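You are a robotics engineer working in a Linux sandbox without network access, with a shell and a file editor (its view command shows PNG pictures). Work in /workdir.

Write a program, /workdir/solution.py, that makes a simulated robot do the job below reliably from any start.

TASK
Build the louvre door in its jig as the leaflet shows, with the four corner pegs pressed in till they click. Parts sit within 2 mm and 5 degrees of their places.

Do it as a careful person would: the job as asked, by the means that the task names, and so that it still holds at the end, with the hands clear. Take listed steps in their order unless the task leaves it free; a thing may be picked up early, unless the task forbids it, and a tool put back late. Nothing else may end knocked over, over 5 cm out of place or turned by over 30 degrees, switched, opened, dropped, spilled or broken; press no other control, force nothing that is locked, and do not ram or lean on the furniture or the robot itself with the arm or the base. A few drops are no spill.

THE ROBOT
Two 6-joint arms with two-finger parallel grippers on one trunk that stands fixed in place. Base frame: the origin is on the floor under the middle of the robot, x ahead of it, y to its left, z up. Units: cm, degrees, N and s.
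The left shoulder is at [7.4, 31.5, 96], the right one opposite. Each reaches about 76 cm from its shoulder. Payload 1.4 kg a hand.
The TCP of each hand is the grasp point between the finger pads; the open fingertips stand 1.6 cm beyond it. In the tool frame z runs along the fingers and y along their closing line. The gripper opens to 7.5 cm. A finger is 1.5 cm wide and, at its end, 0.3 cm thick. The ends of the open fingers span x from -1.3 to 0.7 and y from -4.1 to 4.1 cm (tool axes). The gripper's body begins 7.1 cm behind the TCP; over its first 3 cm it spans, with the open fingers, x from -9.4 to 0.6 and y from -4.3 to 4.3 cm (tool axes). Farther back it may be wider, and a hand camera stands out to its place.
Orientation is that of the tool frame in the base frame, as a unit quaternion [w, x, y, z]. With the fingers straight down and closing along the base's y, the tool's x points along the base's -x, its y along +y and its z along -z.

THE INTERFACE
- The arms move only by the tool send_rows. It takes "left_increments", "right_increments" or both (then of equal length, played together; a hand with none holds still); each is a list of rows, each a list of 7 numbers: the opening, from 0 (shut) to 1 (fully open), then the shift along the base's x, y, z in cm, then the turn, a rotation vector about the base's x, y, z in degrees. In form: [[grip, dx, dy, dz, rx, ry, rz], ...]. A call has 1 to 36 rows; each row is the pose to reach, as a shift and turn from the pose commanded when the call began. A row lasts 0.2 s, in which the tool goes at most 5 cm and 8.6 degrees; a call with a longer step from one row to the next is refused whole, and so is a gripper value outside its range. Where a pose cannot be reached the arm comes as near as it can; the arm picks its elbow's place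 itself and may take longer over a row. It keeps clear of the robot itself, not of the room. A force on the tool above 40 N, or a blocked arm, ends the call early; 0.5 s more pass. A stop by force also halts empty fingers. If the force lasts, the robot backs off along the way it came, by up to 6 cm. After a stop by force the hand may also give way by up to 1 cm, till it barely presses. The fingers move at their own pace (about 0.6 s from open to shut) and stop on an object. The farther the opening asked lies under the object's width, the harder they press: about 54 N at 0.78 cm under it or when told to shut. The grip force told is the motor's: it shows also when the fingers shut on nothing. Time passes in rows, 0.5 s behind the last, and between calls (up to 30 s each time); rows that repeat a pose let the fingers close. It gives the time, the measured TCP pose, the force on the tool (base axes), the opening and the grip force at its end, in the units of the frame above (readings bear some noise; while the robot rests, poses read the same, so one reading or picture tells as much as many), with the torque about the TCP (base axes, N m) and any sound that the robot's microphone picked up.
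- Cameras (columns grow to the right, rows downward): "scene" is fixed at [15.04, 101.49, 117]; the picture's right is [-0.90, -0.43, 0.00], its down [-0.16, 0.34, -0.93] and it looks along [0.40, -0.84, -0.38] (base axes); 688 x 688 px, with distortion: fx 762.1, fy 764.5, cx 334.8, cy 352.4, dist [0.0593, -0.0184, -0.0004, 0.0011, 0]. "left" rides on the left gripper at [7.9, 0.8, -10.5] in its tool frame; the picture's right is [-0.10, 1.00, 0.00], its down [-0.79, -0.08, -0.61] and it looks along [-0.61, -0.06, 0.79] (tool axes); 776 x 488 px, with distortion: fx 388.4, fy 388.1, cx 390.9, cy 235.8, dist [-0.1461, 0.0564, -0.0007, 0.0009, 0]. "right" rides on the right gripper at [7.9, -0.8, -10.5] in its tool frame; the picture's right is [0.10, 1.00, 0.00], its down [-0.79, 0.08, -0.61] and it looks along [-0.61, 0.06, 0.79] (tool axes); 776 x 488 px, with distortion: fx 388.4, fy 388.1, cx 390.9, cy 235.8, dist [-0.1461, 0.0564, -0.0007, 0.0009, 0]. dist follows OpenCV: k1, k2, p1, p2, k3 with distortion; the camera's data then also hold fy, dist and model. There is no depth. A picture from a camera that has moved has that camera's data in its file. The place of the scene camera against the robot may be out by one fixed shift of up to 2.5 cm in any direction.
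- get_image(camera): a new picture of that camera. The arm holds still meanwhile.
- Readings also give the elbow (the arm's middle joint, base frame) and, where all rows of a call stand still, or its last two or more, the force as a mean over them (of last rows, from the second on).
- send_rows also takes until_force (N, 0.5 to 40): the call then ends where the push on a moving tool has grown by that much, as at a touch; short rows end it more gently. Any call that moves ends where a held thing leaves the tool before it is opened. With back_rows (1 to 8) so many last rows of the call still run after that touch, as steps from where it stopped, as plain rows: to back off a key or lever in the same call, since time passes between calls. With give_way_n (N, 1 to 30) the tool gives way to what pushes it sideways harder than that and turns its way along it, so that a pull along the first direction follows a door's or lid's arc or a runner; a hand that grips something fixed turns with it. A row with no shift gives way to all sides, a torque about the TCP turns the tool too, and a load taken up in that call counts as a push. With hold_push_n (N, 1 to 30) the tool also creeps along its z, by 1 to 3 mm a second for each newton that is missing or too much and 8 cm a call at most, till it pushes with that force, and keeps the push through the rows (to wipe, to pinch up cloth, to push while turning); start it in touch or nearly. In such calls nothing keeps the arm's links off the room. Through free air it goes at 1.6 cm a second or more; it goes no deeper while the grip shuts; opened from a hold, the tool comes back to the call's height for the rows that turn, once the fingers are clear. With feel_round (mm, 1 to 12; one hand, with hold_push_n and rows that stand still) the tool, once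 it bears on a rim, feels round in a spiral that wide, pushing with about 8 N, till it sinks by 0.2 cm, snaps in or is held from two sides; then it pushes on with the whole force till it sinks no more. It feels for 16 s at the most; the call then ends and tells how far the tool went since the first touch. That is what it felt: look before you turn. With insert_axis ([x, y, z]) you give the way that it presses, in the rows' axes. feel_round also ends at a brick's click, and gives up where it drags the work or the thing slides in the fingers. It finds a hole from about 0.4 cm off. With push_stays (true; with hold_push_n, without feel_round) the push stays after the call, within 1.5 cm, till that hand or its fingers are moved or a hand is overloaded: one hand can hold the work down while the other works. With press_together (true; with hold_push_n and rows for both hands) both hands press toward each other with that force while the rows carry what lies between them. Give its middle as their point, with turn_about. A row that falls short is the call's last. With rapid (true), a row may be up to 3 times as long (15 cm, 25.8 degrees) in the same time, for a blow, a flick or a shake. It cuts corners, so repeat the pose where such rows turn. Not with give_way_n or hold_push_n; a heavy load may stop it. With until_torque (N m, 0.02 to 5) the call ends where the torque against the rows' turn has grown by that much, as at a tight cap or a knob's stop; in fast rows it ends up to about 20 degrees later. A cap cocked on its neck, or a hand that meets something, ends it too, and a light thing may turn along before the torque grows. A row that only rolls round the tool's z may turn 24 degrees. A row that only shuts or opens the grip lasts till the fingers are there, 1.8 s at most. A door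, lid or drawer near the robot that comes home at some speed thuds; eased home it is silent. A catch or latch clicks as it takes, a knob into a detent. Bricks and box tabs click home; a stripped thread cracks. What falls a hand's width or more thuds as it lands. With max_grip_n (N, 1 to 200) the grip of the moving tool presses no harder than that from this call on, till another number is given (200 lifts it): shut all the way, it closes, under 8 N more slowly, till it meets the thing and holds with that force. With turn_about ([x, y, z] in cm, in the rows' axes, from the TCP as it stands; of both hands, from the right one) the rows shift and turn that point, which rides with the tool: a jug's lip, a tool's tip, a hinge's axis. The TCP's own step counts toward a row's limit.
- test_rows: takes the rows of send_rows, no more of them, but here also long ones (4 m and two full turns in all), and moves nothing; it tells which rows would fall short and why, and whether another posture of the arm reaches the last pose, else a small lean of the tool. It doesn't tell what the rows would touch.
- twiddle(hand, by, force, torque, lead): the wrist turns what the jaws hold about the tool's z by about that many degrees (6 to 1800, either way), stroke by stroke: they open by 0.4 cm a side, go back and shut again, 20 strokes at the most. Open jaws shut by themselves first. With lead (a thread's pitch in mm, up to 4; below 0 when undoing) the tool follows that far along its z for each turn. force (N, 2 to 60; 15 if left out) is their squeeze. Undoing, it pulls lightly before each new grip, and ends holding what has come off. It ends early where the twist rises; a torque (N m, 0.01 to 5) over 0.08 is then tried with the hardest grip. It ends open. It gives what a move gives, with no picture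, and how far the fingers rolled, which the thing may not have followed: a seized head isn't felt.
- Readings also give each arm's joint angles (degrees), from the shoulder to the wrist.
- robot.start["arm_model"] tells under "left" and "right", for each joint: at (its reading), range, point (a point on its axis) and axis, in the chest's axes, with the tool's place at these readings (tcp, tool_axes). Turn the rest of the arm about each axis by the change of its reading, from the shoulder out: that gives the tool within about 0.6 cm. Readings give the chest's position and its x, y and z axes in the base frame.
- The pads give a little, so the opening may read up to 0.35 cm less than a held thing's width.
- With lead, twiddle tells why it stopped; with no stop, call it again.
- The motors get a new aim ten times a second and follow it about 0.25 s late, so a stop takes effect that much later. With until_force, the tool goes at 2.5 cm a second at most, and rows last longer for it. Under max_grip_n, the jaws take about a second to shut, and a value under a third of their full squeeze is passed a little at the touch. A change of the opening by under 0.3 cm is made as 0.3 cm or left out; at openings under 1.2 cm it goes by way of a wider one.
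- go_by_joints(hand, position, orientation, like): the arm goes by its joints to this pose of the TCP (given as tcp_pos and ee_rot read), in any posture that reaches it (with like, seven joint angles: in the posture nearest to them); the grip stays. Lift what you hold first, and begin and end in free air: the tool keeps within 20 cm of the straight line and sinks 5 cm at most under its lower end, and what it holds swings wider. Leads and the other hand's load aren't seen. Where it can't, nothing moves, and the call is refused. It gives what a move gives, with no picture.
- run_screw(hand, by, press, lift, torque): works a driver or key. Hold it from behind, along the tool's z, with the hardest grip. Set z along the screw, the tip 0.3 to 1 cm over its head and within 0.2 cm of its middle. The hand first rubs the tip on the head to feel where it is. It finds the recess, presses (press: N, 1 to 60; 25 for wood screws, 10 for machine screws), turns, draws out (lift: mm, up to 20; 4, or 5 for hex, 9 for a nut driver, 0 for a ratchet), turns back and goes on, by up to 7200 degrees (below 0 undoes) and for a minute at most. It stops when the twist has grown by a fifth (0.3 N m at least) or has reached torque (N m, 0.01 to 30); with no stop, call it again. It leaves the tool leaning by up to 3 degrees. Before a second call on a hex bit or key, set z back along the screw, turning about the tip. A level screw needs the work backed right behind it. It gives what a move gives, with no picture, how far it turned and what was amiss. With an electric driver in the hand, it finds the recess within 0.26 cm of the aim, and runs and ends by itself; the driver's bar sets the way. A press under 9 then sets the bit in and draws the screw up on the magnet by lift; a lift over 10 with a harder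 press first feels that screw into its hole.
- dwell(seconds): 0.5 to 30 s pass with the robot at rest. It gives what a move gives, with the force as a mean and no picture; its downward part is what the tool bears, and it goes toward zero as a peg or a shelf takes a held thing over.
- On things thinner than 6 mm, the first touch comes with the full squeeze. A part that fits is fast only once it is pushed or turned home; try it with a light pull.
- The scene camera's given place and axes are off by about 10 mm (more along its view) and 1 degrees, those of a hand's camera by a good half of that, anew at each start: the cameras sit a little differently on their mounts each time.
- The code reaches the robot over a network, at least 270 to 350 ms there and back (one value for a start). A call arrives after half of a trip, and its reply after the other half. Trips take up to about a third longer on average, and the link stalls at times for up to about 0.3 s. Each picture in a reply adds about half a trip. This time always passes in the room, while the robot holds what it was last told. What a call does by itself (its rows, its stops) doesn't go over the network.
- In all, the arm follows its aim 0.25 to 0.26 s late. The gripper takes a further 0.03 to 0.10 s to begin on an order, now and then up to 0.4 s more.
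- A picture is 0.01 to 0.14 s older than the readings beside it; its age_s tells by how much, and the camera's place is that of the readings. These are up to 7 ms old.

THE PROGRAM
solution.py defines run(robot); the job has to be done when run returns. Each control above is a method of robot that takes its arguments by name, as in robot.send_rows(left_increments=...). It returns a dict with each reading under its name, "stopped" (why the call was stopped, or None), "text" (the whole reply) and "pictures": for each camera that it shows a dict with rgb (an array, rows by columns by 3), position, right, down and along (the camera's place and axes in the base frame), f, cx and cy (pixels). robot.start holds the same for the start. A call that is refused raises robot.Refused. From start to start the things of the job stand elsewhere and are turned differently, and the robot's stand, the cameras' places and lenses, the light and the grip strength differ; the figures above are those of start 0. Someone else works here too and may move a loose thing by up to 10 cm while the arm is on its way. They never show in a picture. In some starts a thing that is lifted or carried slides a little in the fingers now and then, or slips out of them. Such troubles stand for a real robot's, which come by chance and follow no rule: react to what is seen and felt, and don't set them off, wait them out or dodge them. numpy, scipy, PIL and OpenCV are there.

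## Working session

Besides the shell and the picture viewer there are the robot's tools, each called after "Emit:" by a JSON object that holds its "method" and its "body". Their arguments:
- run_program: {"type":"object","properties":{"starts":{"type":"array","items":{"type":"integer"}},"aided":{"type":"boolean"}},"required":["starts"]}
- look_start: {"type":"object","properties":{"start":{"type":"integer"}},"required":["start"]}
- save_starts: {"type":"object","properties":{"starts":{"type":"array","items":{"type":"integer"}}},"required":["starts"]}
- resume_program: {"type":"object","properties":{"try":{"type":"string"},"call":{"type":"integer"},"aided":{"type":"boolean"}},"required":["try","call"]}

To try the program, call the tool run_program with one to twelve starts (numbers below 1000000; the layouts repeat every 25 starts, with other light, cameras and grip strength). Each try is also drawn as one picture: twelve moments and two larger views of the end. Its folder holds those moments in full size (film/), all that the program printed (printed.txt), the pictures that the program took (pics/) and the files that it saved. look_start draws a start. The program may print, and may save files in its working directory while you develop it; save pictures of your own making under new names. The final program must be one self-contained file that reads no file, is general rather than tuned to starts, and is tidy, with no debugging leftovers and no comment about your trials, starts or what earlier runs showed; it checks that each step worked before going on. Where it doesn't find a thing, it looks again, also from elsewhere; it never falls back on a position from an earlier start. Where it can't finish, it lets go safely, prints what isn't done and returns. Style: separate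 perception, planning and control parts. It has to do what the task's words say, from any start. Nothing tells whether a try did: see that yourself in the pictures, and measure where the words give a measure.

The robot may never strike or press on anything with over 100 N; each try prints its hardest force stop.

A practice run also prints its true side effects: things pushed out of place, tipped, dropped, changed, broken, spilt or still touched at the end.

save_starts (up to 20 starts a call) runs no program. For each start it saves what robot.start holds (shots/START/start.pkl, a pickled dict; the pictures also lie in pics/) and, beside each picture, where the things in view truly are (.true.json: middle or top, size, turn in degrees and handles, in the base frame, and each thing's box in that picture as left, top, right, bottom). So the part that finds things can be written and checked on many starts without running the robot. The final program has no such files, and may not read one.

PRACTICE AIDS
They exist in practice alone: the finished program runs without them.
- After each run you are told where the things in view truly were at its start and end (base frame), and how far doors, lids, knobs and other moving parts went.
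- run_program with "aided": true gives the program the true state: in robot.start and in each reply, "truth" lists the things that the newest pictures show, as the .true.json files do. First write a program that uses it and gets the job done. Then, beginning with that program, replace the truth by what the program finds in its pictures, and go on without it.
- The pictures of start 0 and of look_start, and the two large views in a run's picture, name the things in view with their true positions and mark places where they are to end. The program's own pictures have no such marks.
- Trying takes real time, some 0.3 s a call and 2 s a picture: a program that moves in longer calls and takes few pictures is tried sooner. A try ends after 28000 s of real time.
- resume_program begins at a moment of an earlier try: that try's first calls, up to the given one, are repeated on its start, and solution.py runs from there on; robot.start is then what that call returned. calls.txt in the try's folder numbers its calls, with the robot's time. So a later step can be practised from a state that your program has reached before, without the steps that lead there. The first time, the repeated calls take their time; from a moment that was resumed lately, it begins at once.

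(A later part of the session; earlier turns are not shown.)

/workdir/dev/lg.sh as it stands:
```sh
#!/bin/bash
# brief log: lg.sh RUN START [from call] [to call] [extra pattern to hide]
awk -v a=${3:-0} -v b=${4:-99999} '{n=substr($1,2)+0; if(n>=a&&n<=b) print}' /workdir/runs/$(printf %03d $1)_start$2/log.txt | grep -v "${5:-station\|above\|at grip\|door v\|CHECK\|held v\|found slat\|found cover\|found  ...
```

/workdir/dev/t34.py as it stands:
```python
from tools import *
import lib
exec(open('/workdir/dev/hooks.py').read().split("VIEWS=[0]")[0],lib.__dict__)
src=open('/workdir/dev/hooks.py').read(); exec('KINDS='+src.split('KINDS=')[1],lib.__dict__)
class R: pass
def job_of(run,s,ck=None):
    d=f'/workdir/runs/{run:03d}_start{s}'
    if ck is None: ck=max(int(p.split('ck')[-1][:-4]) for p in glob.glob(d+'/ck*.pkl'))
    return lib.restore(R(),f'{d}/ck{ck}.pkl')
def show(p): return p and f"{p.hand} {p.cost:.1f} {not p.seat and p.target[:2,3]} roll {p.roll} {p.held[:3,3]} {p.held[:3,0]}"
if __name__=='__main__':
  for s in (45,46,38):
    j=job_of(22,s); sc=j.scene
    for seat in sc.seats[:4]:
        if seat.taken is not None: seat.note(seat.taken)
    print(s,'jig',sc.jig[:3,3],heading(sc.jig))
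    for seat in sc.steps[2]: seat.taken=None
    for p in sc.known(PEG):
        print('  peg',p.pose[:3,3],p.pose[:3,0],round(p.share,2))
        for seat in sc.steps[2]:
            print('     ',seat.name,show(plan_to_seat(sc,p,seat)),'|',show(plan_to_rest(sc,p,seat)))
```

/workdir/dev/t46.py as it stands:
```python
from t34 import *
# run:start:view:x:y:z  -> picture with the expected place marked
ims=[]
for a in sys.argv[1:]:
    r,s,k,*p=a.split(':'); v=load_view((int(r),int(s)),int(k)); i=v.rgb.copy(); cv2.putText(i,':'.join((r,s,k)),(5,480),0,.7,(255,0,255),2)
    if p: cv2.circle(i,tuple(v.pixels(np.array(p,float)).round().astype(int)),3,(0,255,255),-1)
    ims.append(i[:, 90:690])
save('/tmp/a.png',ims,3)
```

```bash
cd /workdir && dev/lg.sh 45 168 380 540 "door v\|CHECK\|either\|press" | cut -c1-150 | head -110
```

```text
[380] at grip [ 0.05 0.05 0.03 0.05 -0.37 0.06]
[386] held v94 n=12 s=0.71 [-0.04 -0.01 -0.08 -0. 0.19 0.04] 
[389] above [ -1.39 0.34 -0.36 -0.23 -21.22 -23.97]
[390] station [ -0.49 -0.1 -0.23 -0.31 -21.6 -25.03]
[391] station [ -0.54 0.16 -0.39 0.23 -21.4 -25.32]
[392] station [ -0.71 -0.12 -0.15 0.55 -10.89 -13.31]
[393] station [-0.79 -0.37 0.19 0.79 0.03 -1. ]
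[394] station [-0.74 -0.37 0.21 0.78 0.48 -0.22]
[395] strained v95 n=133 s=0.94 [-0.07 0.25 -0.15 -0.32 0.37 0.64]
[395] DEPTH near left peg 0.68 0.76
[400] held v97 n=11 s=0.65 [-0.01 -0. -0. -0. 0.04 -0. ] 
[403] above [ -1.38 0.42 -0.31 -0.12 -20.88 -23.95]
[404] station [ -0.55 0.04 -0.32 -0.24 -21.12 -24.81]
[405] station [ -0.51 0.22 -0.5 -0.04 -21.29 -25.25]
[406] station [ -0.74 -0.07 -0.2 0.67 -10.83 -13.29]
[407] station [-0.77 -0.14 0.05 0.52 0.59 -0.16]
[408] station [-0.74 -0.19 0.11 0.26 0.84 0.36]
[409] strained v98 n=126 s=0.95 [-0.07 0.19 -0.07 -0.47 0.21 0.55]
[409] DEPTH near left peg 0.74 0.76
[414] held v100 n=15 s=0.79 [-0.03 0.01 0.1 0.02 -9.31 0.2 ] SLID
[421] laid v101 (44, 0.73, ([-0.11, -0.1 , 0.02, 0.09, -0.11, -0.64]))
[421] found peg [ 36.28 -40.06 75.53] yaw -74 tilt 7 share 0.73
[421] TROUBLE the near left peg does not go in
[421] == near left peg right cost 12.7 to seat [ 36.28 -40.06 75.53] roll 0 held [-0.34 0. 1.89] [-0.71 0. 0.71]
[423] part v102 42 0.7 [-0.1 0.04 0.04 0.02 -0.11 0.04]
[425] at grip [-0. -0.05 0.06 0.11 -0.33 -0.31]
[431] held v104 n=16 s=0.89 [-0.07 0. -0.13 0.01 -0.18 0.01] 
[432] above [ -1.45 0.43 -0.35 -0.08 -21.19 -24.01]
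[433] station [ -0.62 0.07 -0.44 -0.35 -21.05 -24.64]
[434] station [ -0.67 0.26 -0.56 -0.07 -21.09 -25.06]
[435] station [ -0.84 -0.01 -0.27 0.42 -10.39 -13.04]
[436] station [-0.94 -0.23 0.07 0.76 0.86 -0.48]
[437] station [-0.83 -0.26 0.11 0.2 1.25 0.25]
[438] strained v105 n=130 s=0.94 [-0.08 0.22 -0.09 -0.48 0.14 0.63]
[438] DEPTH near left peg 0.87 0.95
[443] held v107 n=14 s=0.70 [ 0.02 0. 0.03 0. -0.17 0.05] 
[445] above [ -1.38 0.32 -0.27 0.13 -20.95 -24.03]
[446] station [ -0.64 0.04 -0.34 -0.13 -20.91 -24.71]
[447] station [ -0.65 0.17 -0.44 0.2 -20.93 -25.13]
[448] station [ -0.89 -0.11 -0.16 0.54 -10.51 -13.18]
[449] station [-0.99 -0.37 0.21 0.91 0.97 -0.51]
[450] station [-0.85 -0.42 0.22 0.71 1.36 -0.21]
[451] strained v108 n=139 s=0.95 [-0.1 0.23 -0.11 -0.42 0.22 0.64]
[451] DEPTH near left peg 0.86 0.94
[456] held v110 n=11 s=0.55 [-0.03 0. -0.05 0. -0.03 0. ] 
[462] laid v111 (40, 0.67, ([ 0.34, 0.26, 0.22, 0.08, -0.1 , -0.23]))
[462] found peg [ 36.57 -40.17 75.6 ] yaw -74 tilt 7 share 0.63
[462] TROUBLE the near left peg does not go in
[462] == near left peg right cost 12.4 to seat [ 36.57 -40.17 75.6 ] roll 0 held [-0.34 0. 1.89] [-0.71 -0. 0.71]
[464] part v112 46 0.77 [ 0.02 0.05 0.05 0.05 -0.14 -0.24]
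[466] at grip [-0.01 0.07 0.12 0.21 0.15 0.16]
[472] held v114 n=14 s=0.82 [-0.1 0.01 -0.15 0.01 -0.17 0.04] 
[473] above [ -1.43 0.37 -0.23 0.15 -20.98 -23.96]
[474] station [ -0.71 0.08 -0.27 -0.21 -20.97 -24.61]
[475] station [ -0.76 0.3 -0.44 0.17 -20.98 -25.07]
[476] station [ -0.93 0.02 -0.16 0.66 -10.31 -13.03]
[477] station [-1. -0.15 0.1 0.72 0.97 -0.01]
[478] station [-0.93 -0.18 0.15 0.4 1.21 0.27]
[479] strained v115 n=127 s=0.94 [-0.06 0.18 -0.01 -0.46 0.01 0.61]
[479] DEPTH near left peg 0.95 0.96
[484] held v117 n=14 s=0.70 [ 0.01 -0. 0.03 -0. -0.14 0.06] 
[485] above [ -1.48 0.3 -0.29 -0.15 -21.01 -24.28]
[486] station [ -0.73 0.04 -0.34 -0.45 -20.87 -24.62]
[487] station [ -0.72 0.19 -0.48 0.34 -20.64 -25.14]
[488] station [ -0.91 -0.08 -0.22 0.64 -10.42 -13.09]
[489] station [-0.96 -0.44 0.15 0.67 1.12 -0.33]
[490] station [-0.91 -0.46 0.2 0.46 1.6 0.01]
[491] strained v118 n=132 s=0.91 [-0.09 0.22 -0.09 -0.46 0.08 0.62]
[491] DEPTH near left peg 0.92 1.0
[496] held v120 n=15 s=0.83 [ 0.24 0.01 -0. 0.01 -4.11 0.12] SLID
[503] laid v121 (44, 0.73, ([-0.15, 0.72, 0.03, 0.08, -0.12, -0.39]))
[503] found peg [ 37.23 -39.87 75.65] yaw -75 tilt 7 share 0.71
[503] TROUBLE the near left peg does not go in
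[503] == near left peg right cost 12.4 to seat [ 37.23 -39.87 75.65] roll 0 held [-0.34 0. 1.89] [-0.71 0. 0.71]
[505] part v122 42 0.7 [-0.06 0.09 -0.04 0.02 -0.08 -0.03]
[507] at grip [-0.01 0.1 0.11 -0.34 -0.25 -0.11]
[513] held v124 n=14 s=0.78 [-0.02 0.01 -0.04 0.01 -0.14 0.01] 
[515] above [ -1.34 0.39 -0.4 0.11 -21.03 -24.1 ]
[516] station [ -0.66 0.12 -0.34 -0.21 -21.21 -24.85]
[517] station [ -0.16 0.76 -0.9 -0.22 -21.03 -25.09]
[518] station [ -0.37 0.5 -0.51 0.25 -10.57 -12.58]
[519] station [-0.1 0.09 -0.13 0.21 -0.17 -0.64]
[520] station [ 0.05 0.02 -0.08 0.06 0.18 -0.24]
[521] strained v125 n=108 s=0.93 [ 0.09 -0.06 0.02 -0.38 -0.02 0.23]
[521] DEPTH near left peg -0.04 0.05
[525] in seat [(28, 0.9)]
[525] RESULT near left peg v126 (28, 0.9, ([ 0.45, 0.07, -0.04, -0.03, -0.69, -0.88]), (-0.27))
[539] NOTE 539 heard snap
```

```bash
cd /workdir && dev/lg.sh 45 167 50 125 "door v\|CHECK\|either\|press\|found\|haul" | cut -c1-150; dev/lg.sh 45 167 800 935 "door v\|CHECK\|press\|station" | cut -c1-150 | head -70
```

```text
[53] jig [31.14 13.6 ] -0.4 miss 5.6
[72] find jig [(187, 0.81, [34.0, 13.9]), (70, 0.36, [30.4, -18.3]), (77, 0.42, [27.7, -16.3]), (192, 0.83, [33.9, 13.9])]
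[72] jig [33.96 13.9 ] -3.3 miss 3.5
[91] find jig [(195, 0.84, [35.4, 13.7]), (84, 0.36, [30.3, -17.0]), (50, 0.28, [29.9, -1.6]), (198, 0.86, [35.4, 13.7])]
[91] jig [35.4 13.71] -0.8 miss 1.4
[91] TROUBLE the jig cannot be held anywhere
[91] == left stile left cost 0.3 to seat [30.71 -6.74 76.1 ] roll 0 held [-2.47 0. 1.15] [-1. -0. -0.09]
[93] part v29 80 0.92 [-0.21 0.11 0.42 -0.07 0. -0.25]
[97] at grip [ 0.03 0.01 -0.12 -0.11 -0.19 0.02]
[103] held v31 n=34 s=0.79 [ 0.01 0.01 0.09 -0.11 -0.24 -0.03] 
[106] above [-0.29 -0.41 2.38 -0.03 3.43 -0.03]
[107] station [-0.22 -0.54 1.14 0.09 3.54 -0.04]
[108] station [ 0.17 -0.41 1.36 0.19 4.55 0.21]
[109] station [ 0.18 -0.58 0.65 0.02 1.05 0.03]
[110] station [ 0.14 0.29 0.42 -0.65 0.56 0.17]
[111] station [ 0.14 0.21 -0.02 -0.74 0.22 0.28]
[112] station [ 0.12 0.07 -0.01 -0.74 0.22 0.05]
[113] strained v32 n=75 s=0.88 [ 0.08 -0.02 0.01 0.41 -0.05 -0.12]
[113] DEPTH left stile 0.09 0.15
[117] in seat [(91, 0.98), (89, 0.97)]
[117] RESULT left stile v33 (91, 0.98, ([-0.01, -0.01, 0.02, -0.51, -0.01, 0. ]), (0.04))
[117] == right stile right cost 0.3 to seat [ 30.92 -13.17 76.13] roll 0 held [-2.47 -0. 1.15] [-1. 0. -0.09]
[120] part v34 78 1.0 [-0.14 0.02 0.09 0.04 0.08 -0.03]
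[122] at grip [ 0.09 0.1 -0.08 -0.24 0.04 0.15]
[802] in seat [(74, 0.99), (76, 1.0)]
[802] RESULT slat 7 v188 (74, 0.99, ([-0.03, -0. , -0.03, 0.33, 0.04, -0.02]), (0.0))
[802] == slat 8 left cost 4.8 to seat [18.96 43.42 76.33] roll 0 held [-0.12 -0. 1.93] [-0.94 -0. -0.34]
[805] either 122 0.98 122 0.98 gain 0 [-0.04 0.12 -0.08 -0.53 0.1 0.45]
[805] part v189 122 0.98 [-0.06 0.12 -0.05 -0.51 0.11 0.45]
[807] at grip [ 0.01 0.02 0.02 -0.12 0.49 0.27]
[814] either 27 0.82 28 0.82 gain 1 [-0.01 -0.01 0.06 -0.07 0.73 0.3 ]
[814] held v191 n=27 s=0.82 [-0. -0.02 0.01 -0.02 0.02 0.25] 
[816] above [ 0. 0.33 4.54 -0.25 7.2 -0.67]
[823] strained v192 n=626 s=0.87 [ 0.06 0.04 0.01 -0.08 -0.16 0.05]
[823] DEPTH slat 8 -0.06 -0.0
[829] in seat [(74, 1.0), (89, 0.99)]
[829] RESULT slat 8 v194 (74, 1.0, ([-0.03, -0.01, -0.03, 0.18, 0.01, -0.01]), (0.0))
[829] == slat 9 left cost 9.3 to seat [15.96 43.81 76.32] roll 0 held [1.48 0. 1.89] [-1. 0. -0.09]
[832] either 43 0.91 45 0.96 gain 3 [-0.03 0.26 -0.05 -0.03 0.01 0.01]
[832] part v195 43 0.91 [-0.02 0.25 -0.06 -0.02 0.01 0.06]
[834] at grip [ 0.03 0. 0.18 -0.12 -0.15 0.01]
[841] either 21 0.78 21 0.78 gain 0 [-0.01 -0.02 0.13 -0.03 0.87 0.19]
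[841] held v197 n=21 s=0.78 [-0. -0.03 0.01 0.06 0.03 0.22] 
[843] above [ 0.12 0.31 4.44 -0.18 7.01 -0.55]
[850] strained v198 n=612 s=0.89 [ 0.08 -0.12 -0.13 -0.45 -0.02 -0.04]
[850] DEPTH slat 9 1.21 1.37
[856] either 5 0.19 6 0.22 gain 1 [ 0.02 0.02 -0.27 -0.12 -3.15 -0.34]
[856] held v200 n=5 s=0.19 [ 0. 0.04 -0.01 -0.1 -0.04 -0.43] 
[866] laid v201 None
[866] LOST a slat was lost [15.71 43.81 76.27]
[877] close slat [25.78 48.11 74.99] 0.65 133 -> [25.56 48.14 75.06] [-0.99 0.11 -0.02] 0.45 3 [205, 206]
[881] close slat [25.08 37.69 76.62] 0.6 83 -> [24.39 36.99 75.54] [-1. 0.09 0.02] 0.54 52 [207, 208]
[885] close slat [37.22 26.69 79.25] 0.56 57 -> [37.59 25.2 77.7 ] [ 1. 0. -0.01] 0.43 -2 [209, 210]
[889] close slat [25.08 51.82 77.06] 0.47 13 -> [28.69 53.44 76.86] [-1. 0.09 0.02] 0.57 72 [211, 212]
[903] close slat [26.08 34.74 74.68] 0.65 224 -> [26.09 34.4 75.52] [-1. 0.09 -0. ] 0.55 56 [218, 219]
[907] close slat [37.07 26.75 79.75] 0.57 165 -> [34.58 26.19 79.42] [1. 0.01 0.04] 0.14 -100 [220, 221]
[912] close slat [27.95 47.88 75.83] 0.57 160 -> [28.41 47.23 76.51] [-1. 0.08 0.03] 0.57 68 [222, 223]
[916] close slat [26.99 37.02 76.98] 0.58 159 -> [27.18 36.71 75.63] [-1. 0.09 0. ] 0.57 72 [224, 225]
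[924] found slat [15.99 42.08 76.49] yaw 85 tilt 1 share 0.71
[924] TROUBLE there is no slat in reach
[932] found slat [15.87 41.97 76.41] yaw 85 tilt 1 share 0.76
[932] TROUBLE there is no slat in reach
```

```bash
cd /workdir/dev && dev=1; grep "^\[84[3-9]\]" ../runs/045_start167/log.txt | cut -c1-100; python3 t46.py 45:167:195 45:167:197 45:167:198 45:167:200 45:167:201:15.9:42:76.4 45:167:202:15.9:42:76.4 45:168:94 45:168:95 45:168:124
```

```text
[843]    above   [ 0.12  0.31  4.44 -0.18  7.01 -0.55]
[844]    station [ 0.16  0.23  3.18 -0.49  6.44 -1.53]
[845]    station [ 0.53 -0.5   2.55 -1.41  6.97 -1.01]
[846]    station [ 0.82 -0.74  2.41 -1.28  6.81 -1.14]
[847]    station [ 0.82 -0.6   1.68 -1.87  1.12 -1.15]
[848]    station [ 0.99 -0.79  1.15 -2.11 -1.36 -1.33]
[849]    station [ 0.92 -0.74  0.17 -1.86 -2.35 -2.39]
```

View /tmp/a.png

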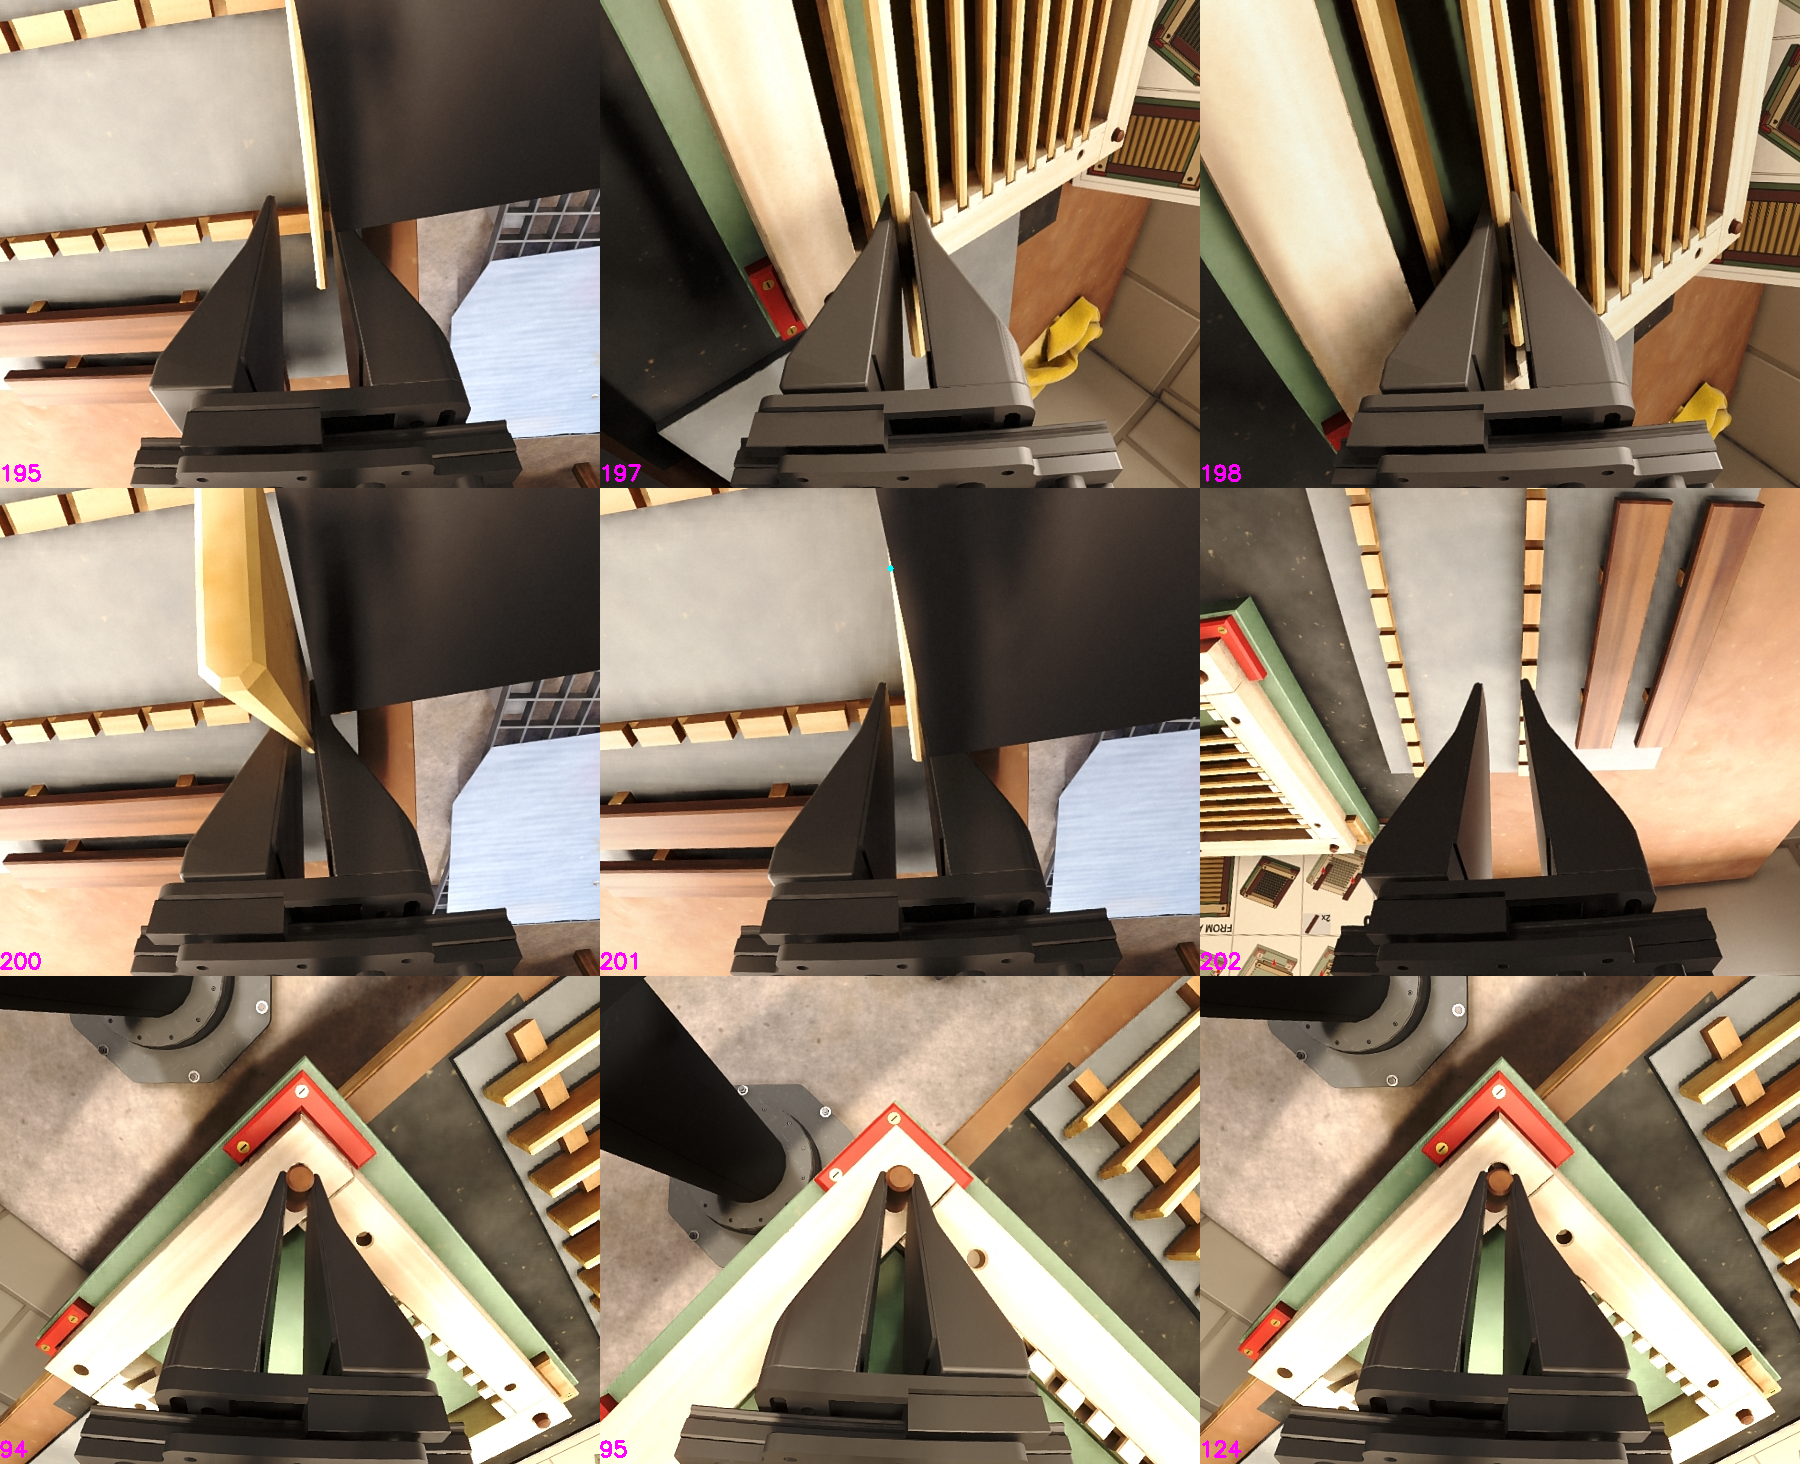

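```bash
cd /workdir; ls; wc -l src/*.py; cat src/h_control.py
```

```text
dev
pics
runs
shots
solution.py
src
start0
summ.py
   144 src/a_geometry.py
   211 src/b_shapes.py
   143 src/c_arm.py
   285 src/d_perception.py
   212 src/e_parts.py
   258 src/e_scene.py
   407 src/f_planning.py
   183 src/h_control.py
   165 src/i_scout.py
   235 src/j_handler.py
   148 src/k_job.py
  2391 total


# ======================================================================================
# Control: one arm with its gripper and camera
# ======================================================================================

FULL_OPENING, NARROW = 7.5, 1.3
FLEX = 0.08  # cm per N by which the arm bends without its motors reading it
JOINT_LAG = np.array([0.1, 0.33, 0.15, 0.2, 0.2, 0.1])


class Arm:
    """Moves are given as true poses of the tool; the calibration turns them into what the motors read."""

    def __init__(self, robot, hand, calibration):
        self.robot, self.hand, self.calibration = robot, hand, calibration
        self.note(robot.start)
        self.aim, self.lead, self.opening = self.reading, np.zeros(6), self.width
        self.given_mount = inverse(self.reading) @ picture_pose(robot.start["pictures"][hand])
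        self.mount = self.given_mount

    def note(self, reply):
        w, x, y, z = reply[f"{self.hand}_ee_rot"]
        self.reading = pose(reply[f"{self.hand}_tcp_pos"], Rotation.from_quat([x, y, z, w]).as_matrix())
        self.width, self.force, self.reply = reply[f"{self.hand}_gripper_width"], reply[f"{self.hand}_contact_force"], reply

    @property
    def tool(self):
        return self.calibration.truly(self.hand, self.reading)

    def as_read(self, tool):
        return self.calibration.as_read(self.hand, tool)

    def reaches(self, tool, room=2.0):
        return joint_room(backward(self.hand, self.as_read(tool))) > room

    def rows(self, readings):
        """Rows for as many of these poses as one call takes; each joint is led by what friction holds it back."""
        def led(reading):
            joints = backward(self.hand, reading)
            return forward(self.hand, joints + self.lead) @ inverse(forward(self.hand, joints)) @ reading

        start, rows = led(self.aim), []
        for reading in readings[:36]:
            if np.linalg.norm(rotvec(reading[:3, :3] @ start[:3, :3].T)) > 125:
                break
            change = backward(self.hand, reading) - backward(self.hand, self.aim)
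            self.aim, self.lead = reading, np.clip(self.lead + 2 * change, -JOINT_LAG, JOINT_LAG)
            at = led(reading)
            rows.append(np.r_[self.opening / FULL_OPENING, at[:3, 3] - start[:3, 3], rotvec(at[:3, :3] @ start[:3, :3].T)])
        return np.round(rows, 4).tolist()

    def play(self, readings, **options):
        """Send these poses as rows; tells whether they all ran."""
        while readings:
            aim, rows = self.aim, self.rows(readings)
            try:
                reply = self.robot.send_rows(**{f"{self.hand}_increments": rows}, **options)
            except self.robot.Refused as refusal:
                self.aim = aim
                raise Trouble(f"a move was refused: {refusal}") from refusal
            self.note(reply)
            if reply["stopped"] or any("out of reach" in key for key in reply):
                self.aim, self.lead = self.reading, np.zeros(6)
                return False
            readings = readings[len(rows):]
        return True

    def trace(self, tools, step=2.0, **options):
        """Go through these poses in straight lines."""
        return self.play(self.bridge(map(self.as_read, tools), step), **options)

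    def move(self, tool, step=2.0, **options):
        return self.trace([tool], step, **options)

    def miss(self, tool, points):
        return np.linalg.norm(apply(self.tool, points) - apply(tool, points), axis=1).max()

    def settle(self, tool, points=((0, 0, FINGER_TIP),), tolerance=0.12, tries=4):
        """In free air: correct the aim until these points of the tool are where they should be."""
        for _ in range(tries):
            if self.miss(tool, points) < tolerance:
                break
            self.aim = between(self.aim, self.reading, 0.65)
            self.move(tool)

    def push(self, tool, force):
        """Aim so far beyond this pose that the fingertips, held there, push with this force."""
        reading = self.as_read(tool)
        joints = backward(self.hand, reading)
        aim = forward(self.hand, joints + give(self.hand, joints, force)) @ inverse(forward(self.hand, joints)) @ reading
        return self.play(self.bridge([aim], 0.6))

    def touch_down(self, tool):
        """Lower the tool to this pose and on, till it bears on something; tells how much lower that lay."""
        for depth in (0.45, 0.85, 1.25):
            self.move(shift(z=-depth) @ tool, step=0.5)
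            sunk = tool[2, 3] - self.tool[2, 3]
            if sunk < depth - 0.22:
                break
        return max(0.0, sunk - 0.3)

    def haul(self, end):
        """Drag what the fingers hold to this pose, with as much force as that takes."""
        start = wanted = here = self.tool
        way, force = (end - start)[:3, 3], np.zeros(3)
        length = np.linalg.norm(way)
        for _ in range(int(length) + 16):
            here = shift(*-FLEX * force) @ self.tool
            gone = (here - start)[:3, 3] @ way / length
            force += 1.5 * (wanted - here)[:3, 3]
            LOG("   haul", round(gone, 1), force, (wanted - here)[:3, 3], self.force)  # dev
            wanted = between(start, end, np.clip((gone + 1.2) / length, 0, 1))
            if gone > length - 0.25 or np.linalg.norm(force) > 30 or not self.push(shift(*FLEX * force) @ wanted, force):
                break
        self.move(here, step=1.0)

    def press(self, tool):
        """Bear down from this pose ever harder, following what gives way; tells whether it clicked."""
        wanted, force = tool, 0.0
        for _ in range(24):
            force = max(0.0, force + 6 * min(0.55, self.tool[2, 3] - wanted[2, 3]))
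            wanted = shift(z=self.tool[2, 3] - 0.55 - tool[2, 3]) @ tool
            moved = self.push(wanted, -force * UP)
            LOG("   press", round(force, 1), apply(self.tool, (0, 0, 1.6)) - apply(tool, (0, 0, 1.6)), self.force)  # dev
            if "snap" in self.reply.get("heard", ""):
                return True
            if not moved or force > 42 or self.force[2] > 32 or np.linalg.norm((self.tool - tool)[:2] @ FINGERTIPS[:, 3]) > 1.6:
                break
        return False

    def grip(self, opening, **options):
        self.opening = opening
        self.play([self.aim], **options)

    def travel(self, tool, obstacles, load, opening):
        """Go to a pose by the shortest way that is free, carrying these points or else with this opening."""
        widest = max(self.width, opening)

        def gap(reading):
            return min(clearance(self.calibration.truly(self.hand, reading), widest, obstacles, load),
                       clearance(reading, widest, CHEST))

        end = self.as_read(tool)
        needed, tried = min(1.2, gap(self.aim) - 0.1, gap(end) - 0.1), []
        for path in routes(self.hand, self.aim, end):
            tried.append((min(map(gap, path)), path))
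            if tried[-1][0] > needed:
                break
        least, path = max(tried, key=lambda entry: entry[0])
        if least < min(needed, 0):
            raise Trouble("no free way for the arm")
        self.opening = opening if load is None else self.opening
        if not self.play(self.bridge(path + [end])):
            if load is not None or "left the tool" not in str(self.reply["stopped"]):
                self.move(shift(2, 0, 4) @ self.tool)
                raise Trouble("the arm was stopped on its way")
            self.travel(tool, obstacles, load, opening)

    def bridge(self, path, step=4.3):
        """The same path with rows put in where a step is too long."""
        rows = [self.aim]
        for reading in path:
            move = to_twist(inverse(rows[-1]) @ reading)
            count = int(max(np.linalg.norm(move[:3]) / step, np.linalg.norm(move[3:]) / min(6.8, 3 * step))) + 1
            rows += [between(rows[-1], reading, row / count) for row in range(1, count + 1)]
        return rows[1:]

    def look(self):
        picture = self.robot.get_image(camera=self.hand)["pictures"][self.hand]
        self.reading = picture_pose(picture) @ inverse(self.given_mount)
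        return View(picture, self.tool, self.mount, self.width, self.hand, self.reading)

    def find_camera(self, pictures):
        """Find where the camera truly sits from the fingers in these pictures, each given with its opening."""
        prior = carry_spread(spread(0.3, 0.3, 0.8, 0.35, 0.35, 0.35), self.given_mount)
        place, cov = np.eye(4), prior
        for picture, opening in pictures:
            fit = locate(View(picture, np.eye(4), self.given_mount), finger_shape(self.hand, opening), place, cov, searches=4)
            if fit.share > 0.6:
                place, cov = fit.pose, fit.cov
        self.mount = inverse(place) @ self.given_mount
        return cov is not prior
```

```bash
cd /workdir; cat src/j_handler.py
```

```text
# ======================================================================================
# Control: taking, laying down, inserting and pressing parts, and shifting the jig
# ======================================================================================

class Lost(Trouble):
    """A part is not where it should be."""

    def __init__(self, kind, near):
        super().__init__(f"a {kind.name} was lost")
        self.kind, self.near = kind, near


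class Handler:
    def __init__(self, rig, scout):
        self.rig, self.scout, self.scene = rig, scout, rig.scene

    def pick(self, plan):
        """Take the part and lift it; from then on plan.held is its pose in the tool frame."""
        scene, part, kind = self.scene, plan.part, plan.part.kind
        away = part.way_out
        arm = self.rig.go(plan.hand, shift(*away * HOVER) @ part.pose @ inverse(plan.held), plan.opening)
        place = scene.sight_close(arm.look(), part, scene.obstacles(part))
        scene.parts.remove(part)
        if place is None and not part.sought:
            raise Lost(kind, part.pose[:3, 3])
        if place is None and kind is not PEG:
            raise Trouble(f"what looked like a {kind.name} is none")
        part.pose = part.pose if place is None else place
        tool = part.pose @ inverse(plan.held)
        above = shift(*away * (kind.grip_depth + 0.5)) @ tool
        arm.move(above)
        arm.settle(above, tolerance=0.18)
        on_ground = abs(part.pose[2, 0]) < 0.7 if kind is PEG else away is UP and tilt(part.pose) > 20
        if on_ground:
            part.pose = shift(z=-arm.touch_down(tool)) @ part.pose
        else:
            arm.move(tool, step=0.8)
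            arm.settle(tool, tolerance=0.2, tries=2)
        LOG("    at grip", to_twist(inverse(tool) @ arm.tool))  # dev
        if on_ground and kind is STRIP or plan.roll and kind is SLAT:
            arm.grip(0, max_grip_n=4)
            LOG(f"    light width {arm.width:.2f}", to_twist(inverse(tool) @ arm.tool))  # dev
        plan.held = centred(kind, inverse(arm.tool) @ part.pose)
        if plan.roll and kind is SLAT:
            arm.move(shift(*away * 1.6) @ tool, step=0.4)
        arm.grip(0, max_grip_n=200)
        if abs(arm.width - plan.width + 0.12) > 0.3:
            LOG(f"    width {arm.width:.2f}")  # dev
            scene.failed_grips.append(tool)
            arm.grip(max(plan.opening, arm.width + 0.6))
            arm.move(shift(*away * HOVER) @ tool)
            raise Lost(kind, part.pose[:3, 3])
        scene.load = plan
        scene.vacated.setdefault(kind, part.pose)
        arm.move(shift(*away * HOVER) @ tool, step=1.2)
        if kind is not PEG and scene.over_jig(part.pose):
            part.pose = spare_place(scene, plan)
        self.check_load()

    def check_load(self):
        load = self.scene.load
        arm = self.rig.arms[load.hand]
        if arm.width < load.width - 0.4:
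            self.scene.load = None
            raise Lost(load.part.kind, (arm.tool @ load.held)[:3, 3])

    def carry(self, tool):
        """Bring the held part to this pose of the tool, and see how it sits in the fingers; gives a picture from there."""
        scene, load = self.scene, self.scene.load
        arm = self.rig.go(load.hand, shift(z=1.0) @ tool @ shift(-1.2 if load.part.kind is SLAT else 1.0, 0.6, 0))
        before = arm.look()
        arm.move(tool)
        view = arm.look()
        self.check_load()
        load.has_slid |= scene.sight_load(view.in_common(before))
        return view

    def hand_over(self, seat):
        """Let the other hand take the held part, in a way that suits this seat."""
        scene, load = self.scene, self.scene.load
        plan = plan_hand_over(scene, load, seat)
        if plan is None:
            self.put_back()
            raise Trouble(f"the {seat.name} cannot be handed over")
        LOG("== hand over", round(plan.cost, 1), plan.part.pose[:3, 3], (plan.part.pose @ inverse(load.held))[:3, 2], (plan.part.pose @ inverse(plan.held))[:3, 2], "held", plan.held[:3, 3], plan.held[:3, 0])  # dev
        self.carry(plan.part.pose @ inverse(load.held))
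        giver, taker = self.rig.arms[load.hand], self.rig.arms[plan.hand]
        part = Part(seat.kind, giver.tool @ load.held, spread(0.7, 0.7, 0.7, 3, 3, 3))
        others, tool = gripper_blocks(load.width).moved(giver.tool), part.pose @ inverse(plan.held)
        self.rig.busy.add(plan.hand)
        taker.travel(tool @ shift(z=-DRAW_BACK), scene.obstacles() + others + part.blocks, None, plan.opening)
        for back in (HOVER + 2, HOVER - 1):
            taker.move(tool @ shift(z=-back))
            place = scene.sight_close(taker.look(), part, others.moved(part.pose @ inverse(giver.tool @ load.held)))
            if place is None:
                taker.move(tool @ shift(z=-DRAW_BACK))
                raise Trouble(f"the {seat.name} is not seen in the other hand")
            part.pose, part.cov, tool = place, spread(0.1, 0.1, 0.1, 1, 1, 1), place @ inverse(plan.held)
        taker.settle(tool @ shift(z=-2.2), tolerance=0.18)
        taker.move(tool, step=0.8)
        taker.settle(tool, tolerance=0.2, tries=2)
        plan.held = centred(seat.kind, inverse(taker.tool) @ part.pose)
        LOG("    at grip", to_twist(inverse(tool) @ taker.tool))  # dev
        taker.grip(0, max_grip_n=200)
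        taken = abs(taker.width - plan.width + 0.12) < 0.3
        leaver = giver if taken else taker
        leaver.grip(leaver.width + 1.6)
        leaver.move(leaver.tool @ shift(z=-DRAW_BACK))
        if not taken:
            raise Trouble(f"the other hand did not get hold of the {seat.name}")
        plan.part.pose, scene.load = spare_place(scene, plan), plan
        self.check_load()

    def sight_target(self, tool, sure):
        """Look at the held part and at the door from this pose; gives the picture and the jig's pose as it shows it."""
        view = self.carry(tool)
        return view, self.scout.sight_jig(view, 0.5 if sure else 0.7)

    def release(self, away):
        """Ease off, open and draw back this way."""
        load, self.scene.load = self.scene.load, None
        arm = self.rig.arms[load.hand]
        tool = arm.tool
        arm.move(tool)
        arm.grip(load.width + (0.5 if load.part.kind is SLAT else 1.2))
        arm.move(shift(*away * HOVER) @ tool, step=1.0)
        return arm.look()

    def lay_down(self, place):
        """Put the held part down with this pose, and see how it has come to lie."""
        load, kind = self.scene.load, self.scene.load.part.kind
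        arm = self.rig.go(load.hand, shift(z=HOVER / 2) @ place @ inverse(load.held))
        arm.settle(shift(z=HOVER / 2) @ place @ inverse(load.held))
        arm.move(shift(z=-0.35) @ place @ inverse(load.held), step=0.7)
        self.check_load()
        view = self.release(UP)
        part = Part(kind, place, carry_spread(spread(0.4, 0.8, 0.04, 0.5, 0.5, 1 + 10 / kind.size[0]), pose(matrix=place[:3, :3].T @ level(place)[:3, :3])))
        fit = self.scene.follow(part, [view], self.scene.obstacles())
        LOG(f"    laid v{view.number}", fit and (fit.count, round(fit.share, 2), to_twist(inverse(place) @ fit.pose)))  # dev
        if fit is None:
            raise Lost(kind, place[:3, 3])
        self.scene.add(part)

    def relay(self, sure):
        """Lay the held part on the jig's panel."""
        load = self.scene.load
        _, jig = self.sight_target(shift(z=HOVER) @ self.scene.jig @ load.target @ inverse(load.held), sure)
        self.lay_down(jig @ load.target)

    def put_back(self):
        """Put the held part down where it was taken."""
        load = self.scene.load
        self.carry(shift(z=HOVER) @ load.part.pose @ inverse(load.held))
        self.lay_down(load.part.pose)

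    def insert(self, sure):
        """Lead the held part into its seat and let go of it there."""
        scene, load = self.scene, self.scene.load
        seat, kind = load.seat, load.part.kind

        def home():
            return seat.turned_like(seat.pose, load.target)

        def stations(jig):
            return jig @ seat.stations(home() @ inverse(load.held))

        def off():  # dev
            t, p = jig @ home(), arm.tool @ load.held  # dev
            s = (jig @ seat.pose)[:3, :3]  # dev
            return np.r_[s.T @ (p[:3, 3] - t[:3, 3]), s.T @ rotvec(p[:3, :3] @ t[:3, :3].T)]  # dev

        arm = self.rig.arms[load.hand]
        aside = shift(-1.8 * (kind is SLAT))  # a slat's pale end is seen best against the dark panel
        for _ in range(1 if kind is SLAT else 2):  # a slat that hangs up swivels in the fingers, and has to be taken anew
            view, jig = self.sight_target(shift(z=1.0) @ stations(scene.jig)[0] @ aside, sure)
            scene.sight_guides(view, jig, seat)
            above, *onward = path = stations(jig)
            if load.has_slid and not all(map(arm.reaches, path)):
                break
            arm.move(above, step=0.8)
            arm.settle(above, apply(load.held, kind.corners), tolerance=0.15)
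            LOG("   above  ", off())  # dev
            for tool in onward:
                if not (arm.push(tool, -3 * UP) if kind is PEG else arm.move(tool, step=0.4)):
                    break
                LOG("   station", off())  # dev
            self.check_load()
            shown, away = scene.sight_strained(arm.look()), jig[:3, :3] @ seat.way_out
            LOG("   DEPTH", seat.name, round(seat.height_of(inverse(jig) @ arm.tool @ load.held), 2), shown is not None and round(seat.height_of(inverse(shown) @ arm.tool @ load.held), 2))  # dev
            if seat.height_of(inverse(jig if shown is None else shown) @ arm.tool @ load.held) < (0.62 if kind is STRIP else 0.45):
                seat.note(seat.pose)
                return self.release(away)
            arm.move(shift(*away * ((above - arm.tool)[:3, 3] @ away + 1)) @ arm.tool, step=0.8)
        self.put_back()
        raise Trouble(f"the {seat.name} does not go in")

    def press(self, point):
        """Press on a point of the door with the shut fingertips; gives a picture from there and whether it clicked."""
        scene = self.scene
        hand, tool = next(press_poses(scene, point), (None, None))
        if hand is None:
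            raise Trouble("the place to press on is out of reach")
        arm = self.rig.go(hand, shift(z=3) @ scene.jig @ tool, opening=0)
        tool = self.scout.sight_jig(arm.look()) @ tool
        arm.move(shift(z=0.7) @ tool)
        arm.settle(shift(z=0.7) @ tool)
        clicked = arm.press(tool)
        arm.move(arm.tool, step=1.0)
        arm.move(shift(z=3) @ tool, step=1.0)
        return arm.look(), clicked

    def shift_jig(self, goal, tolerance=1.0):
        """Slide the jig on its mat, stroke by stroke."""
        scene = self.scene
        for _ in range(7):
            LOG("   jig", scene.jig[:2, 3], round(heading(scene.jig), 1), "miss", round(jig_miss(scene.jig, goal), 1))  # dev
            if jig_miss(scene.jig, goal) < tolerance:
                return
            hand, tool, opening, end = plan_haul(scene, goal, [hand for hand in HANDS if self.rig.carried(hand) is None])
            arm = self.rig.go(hand, shift(z=HOVER) @ scene.jig @ tool, opening)
            jig = scene.sight_jig(arm.look())
            if jig is not None:
                arm.move(shift(z=2) @ jig @ tool)
                arm.settle(shift(z=2) @ jig @ tool)
                arm.move(jig @ tool, step=0.8)
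                arm.settle(jig @ tool, tolerance=0.2, tries=2)
                arm.grip(0, max_grip_n=200)
                held = inverse(arm.tool) @ jig
                arm.haul(end @ inverse(jig @ tool) @ arm.tool)
                scene.calibration.forget_jig(arm.tool @ held)
                arm.grip(opening)
                arm.move(shift(z=HOVER) @ arm.tool, step=1.0)
            self.scout.find_jig(hand)
```

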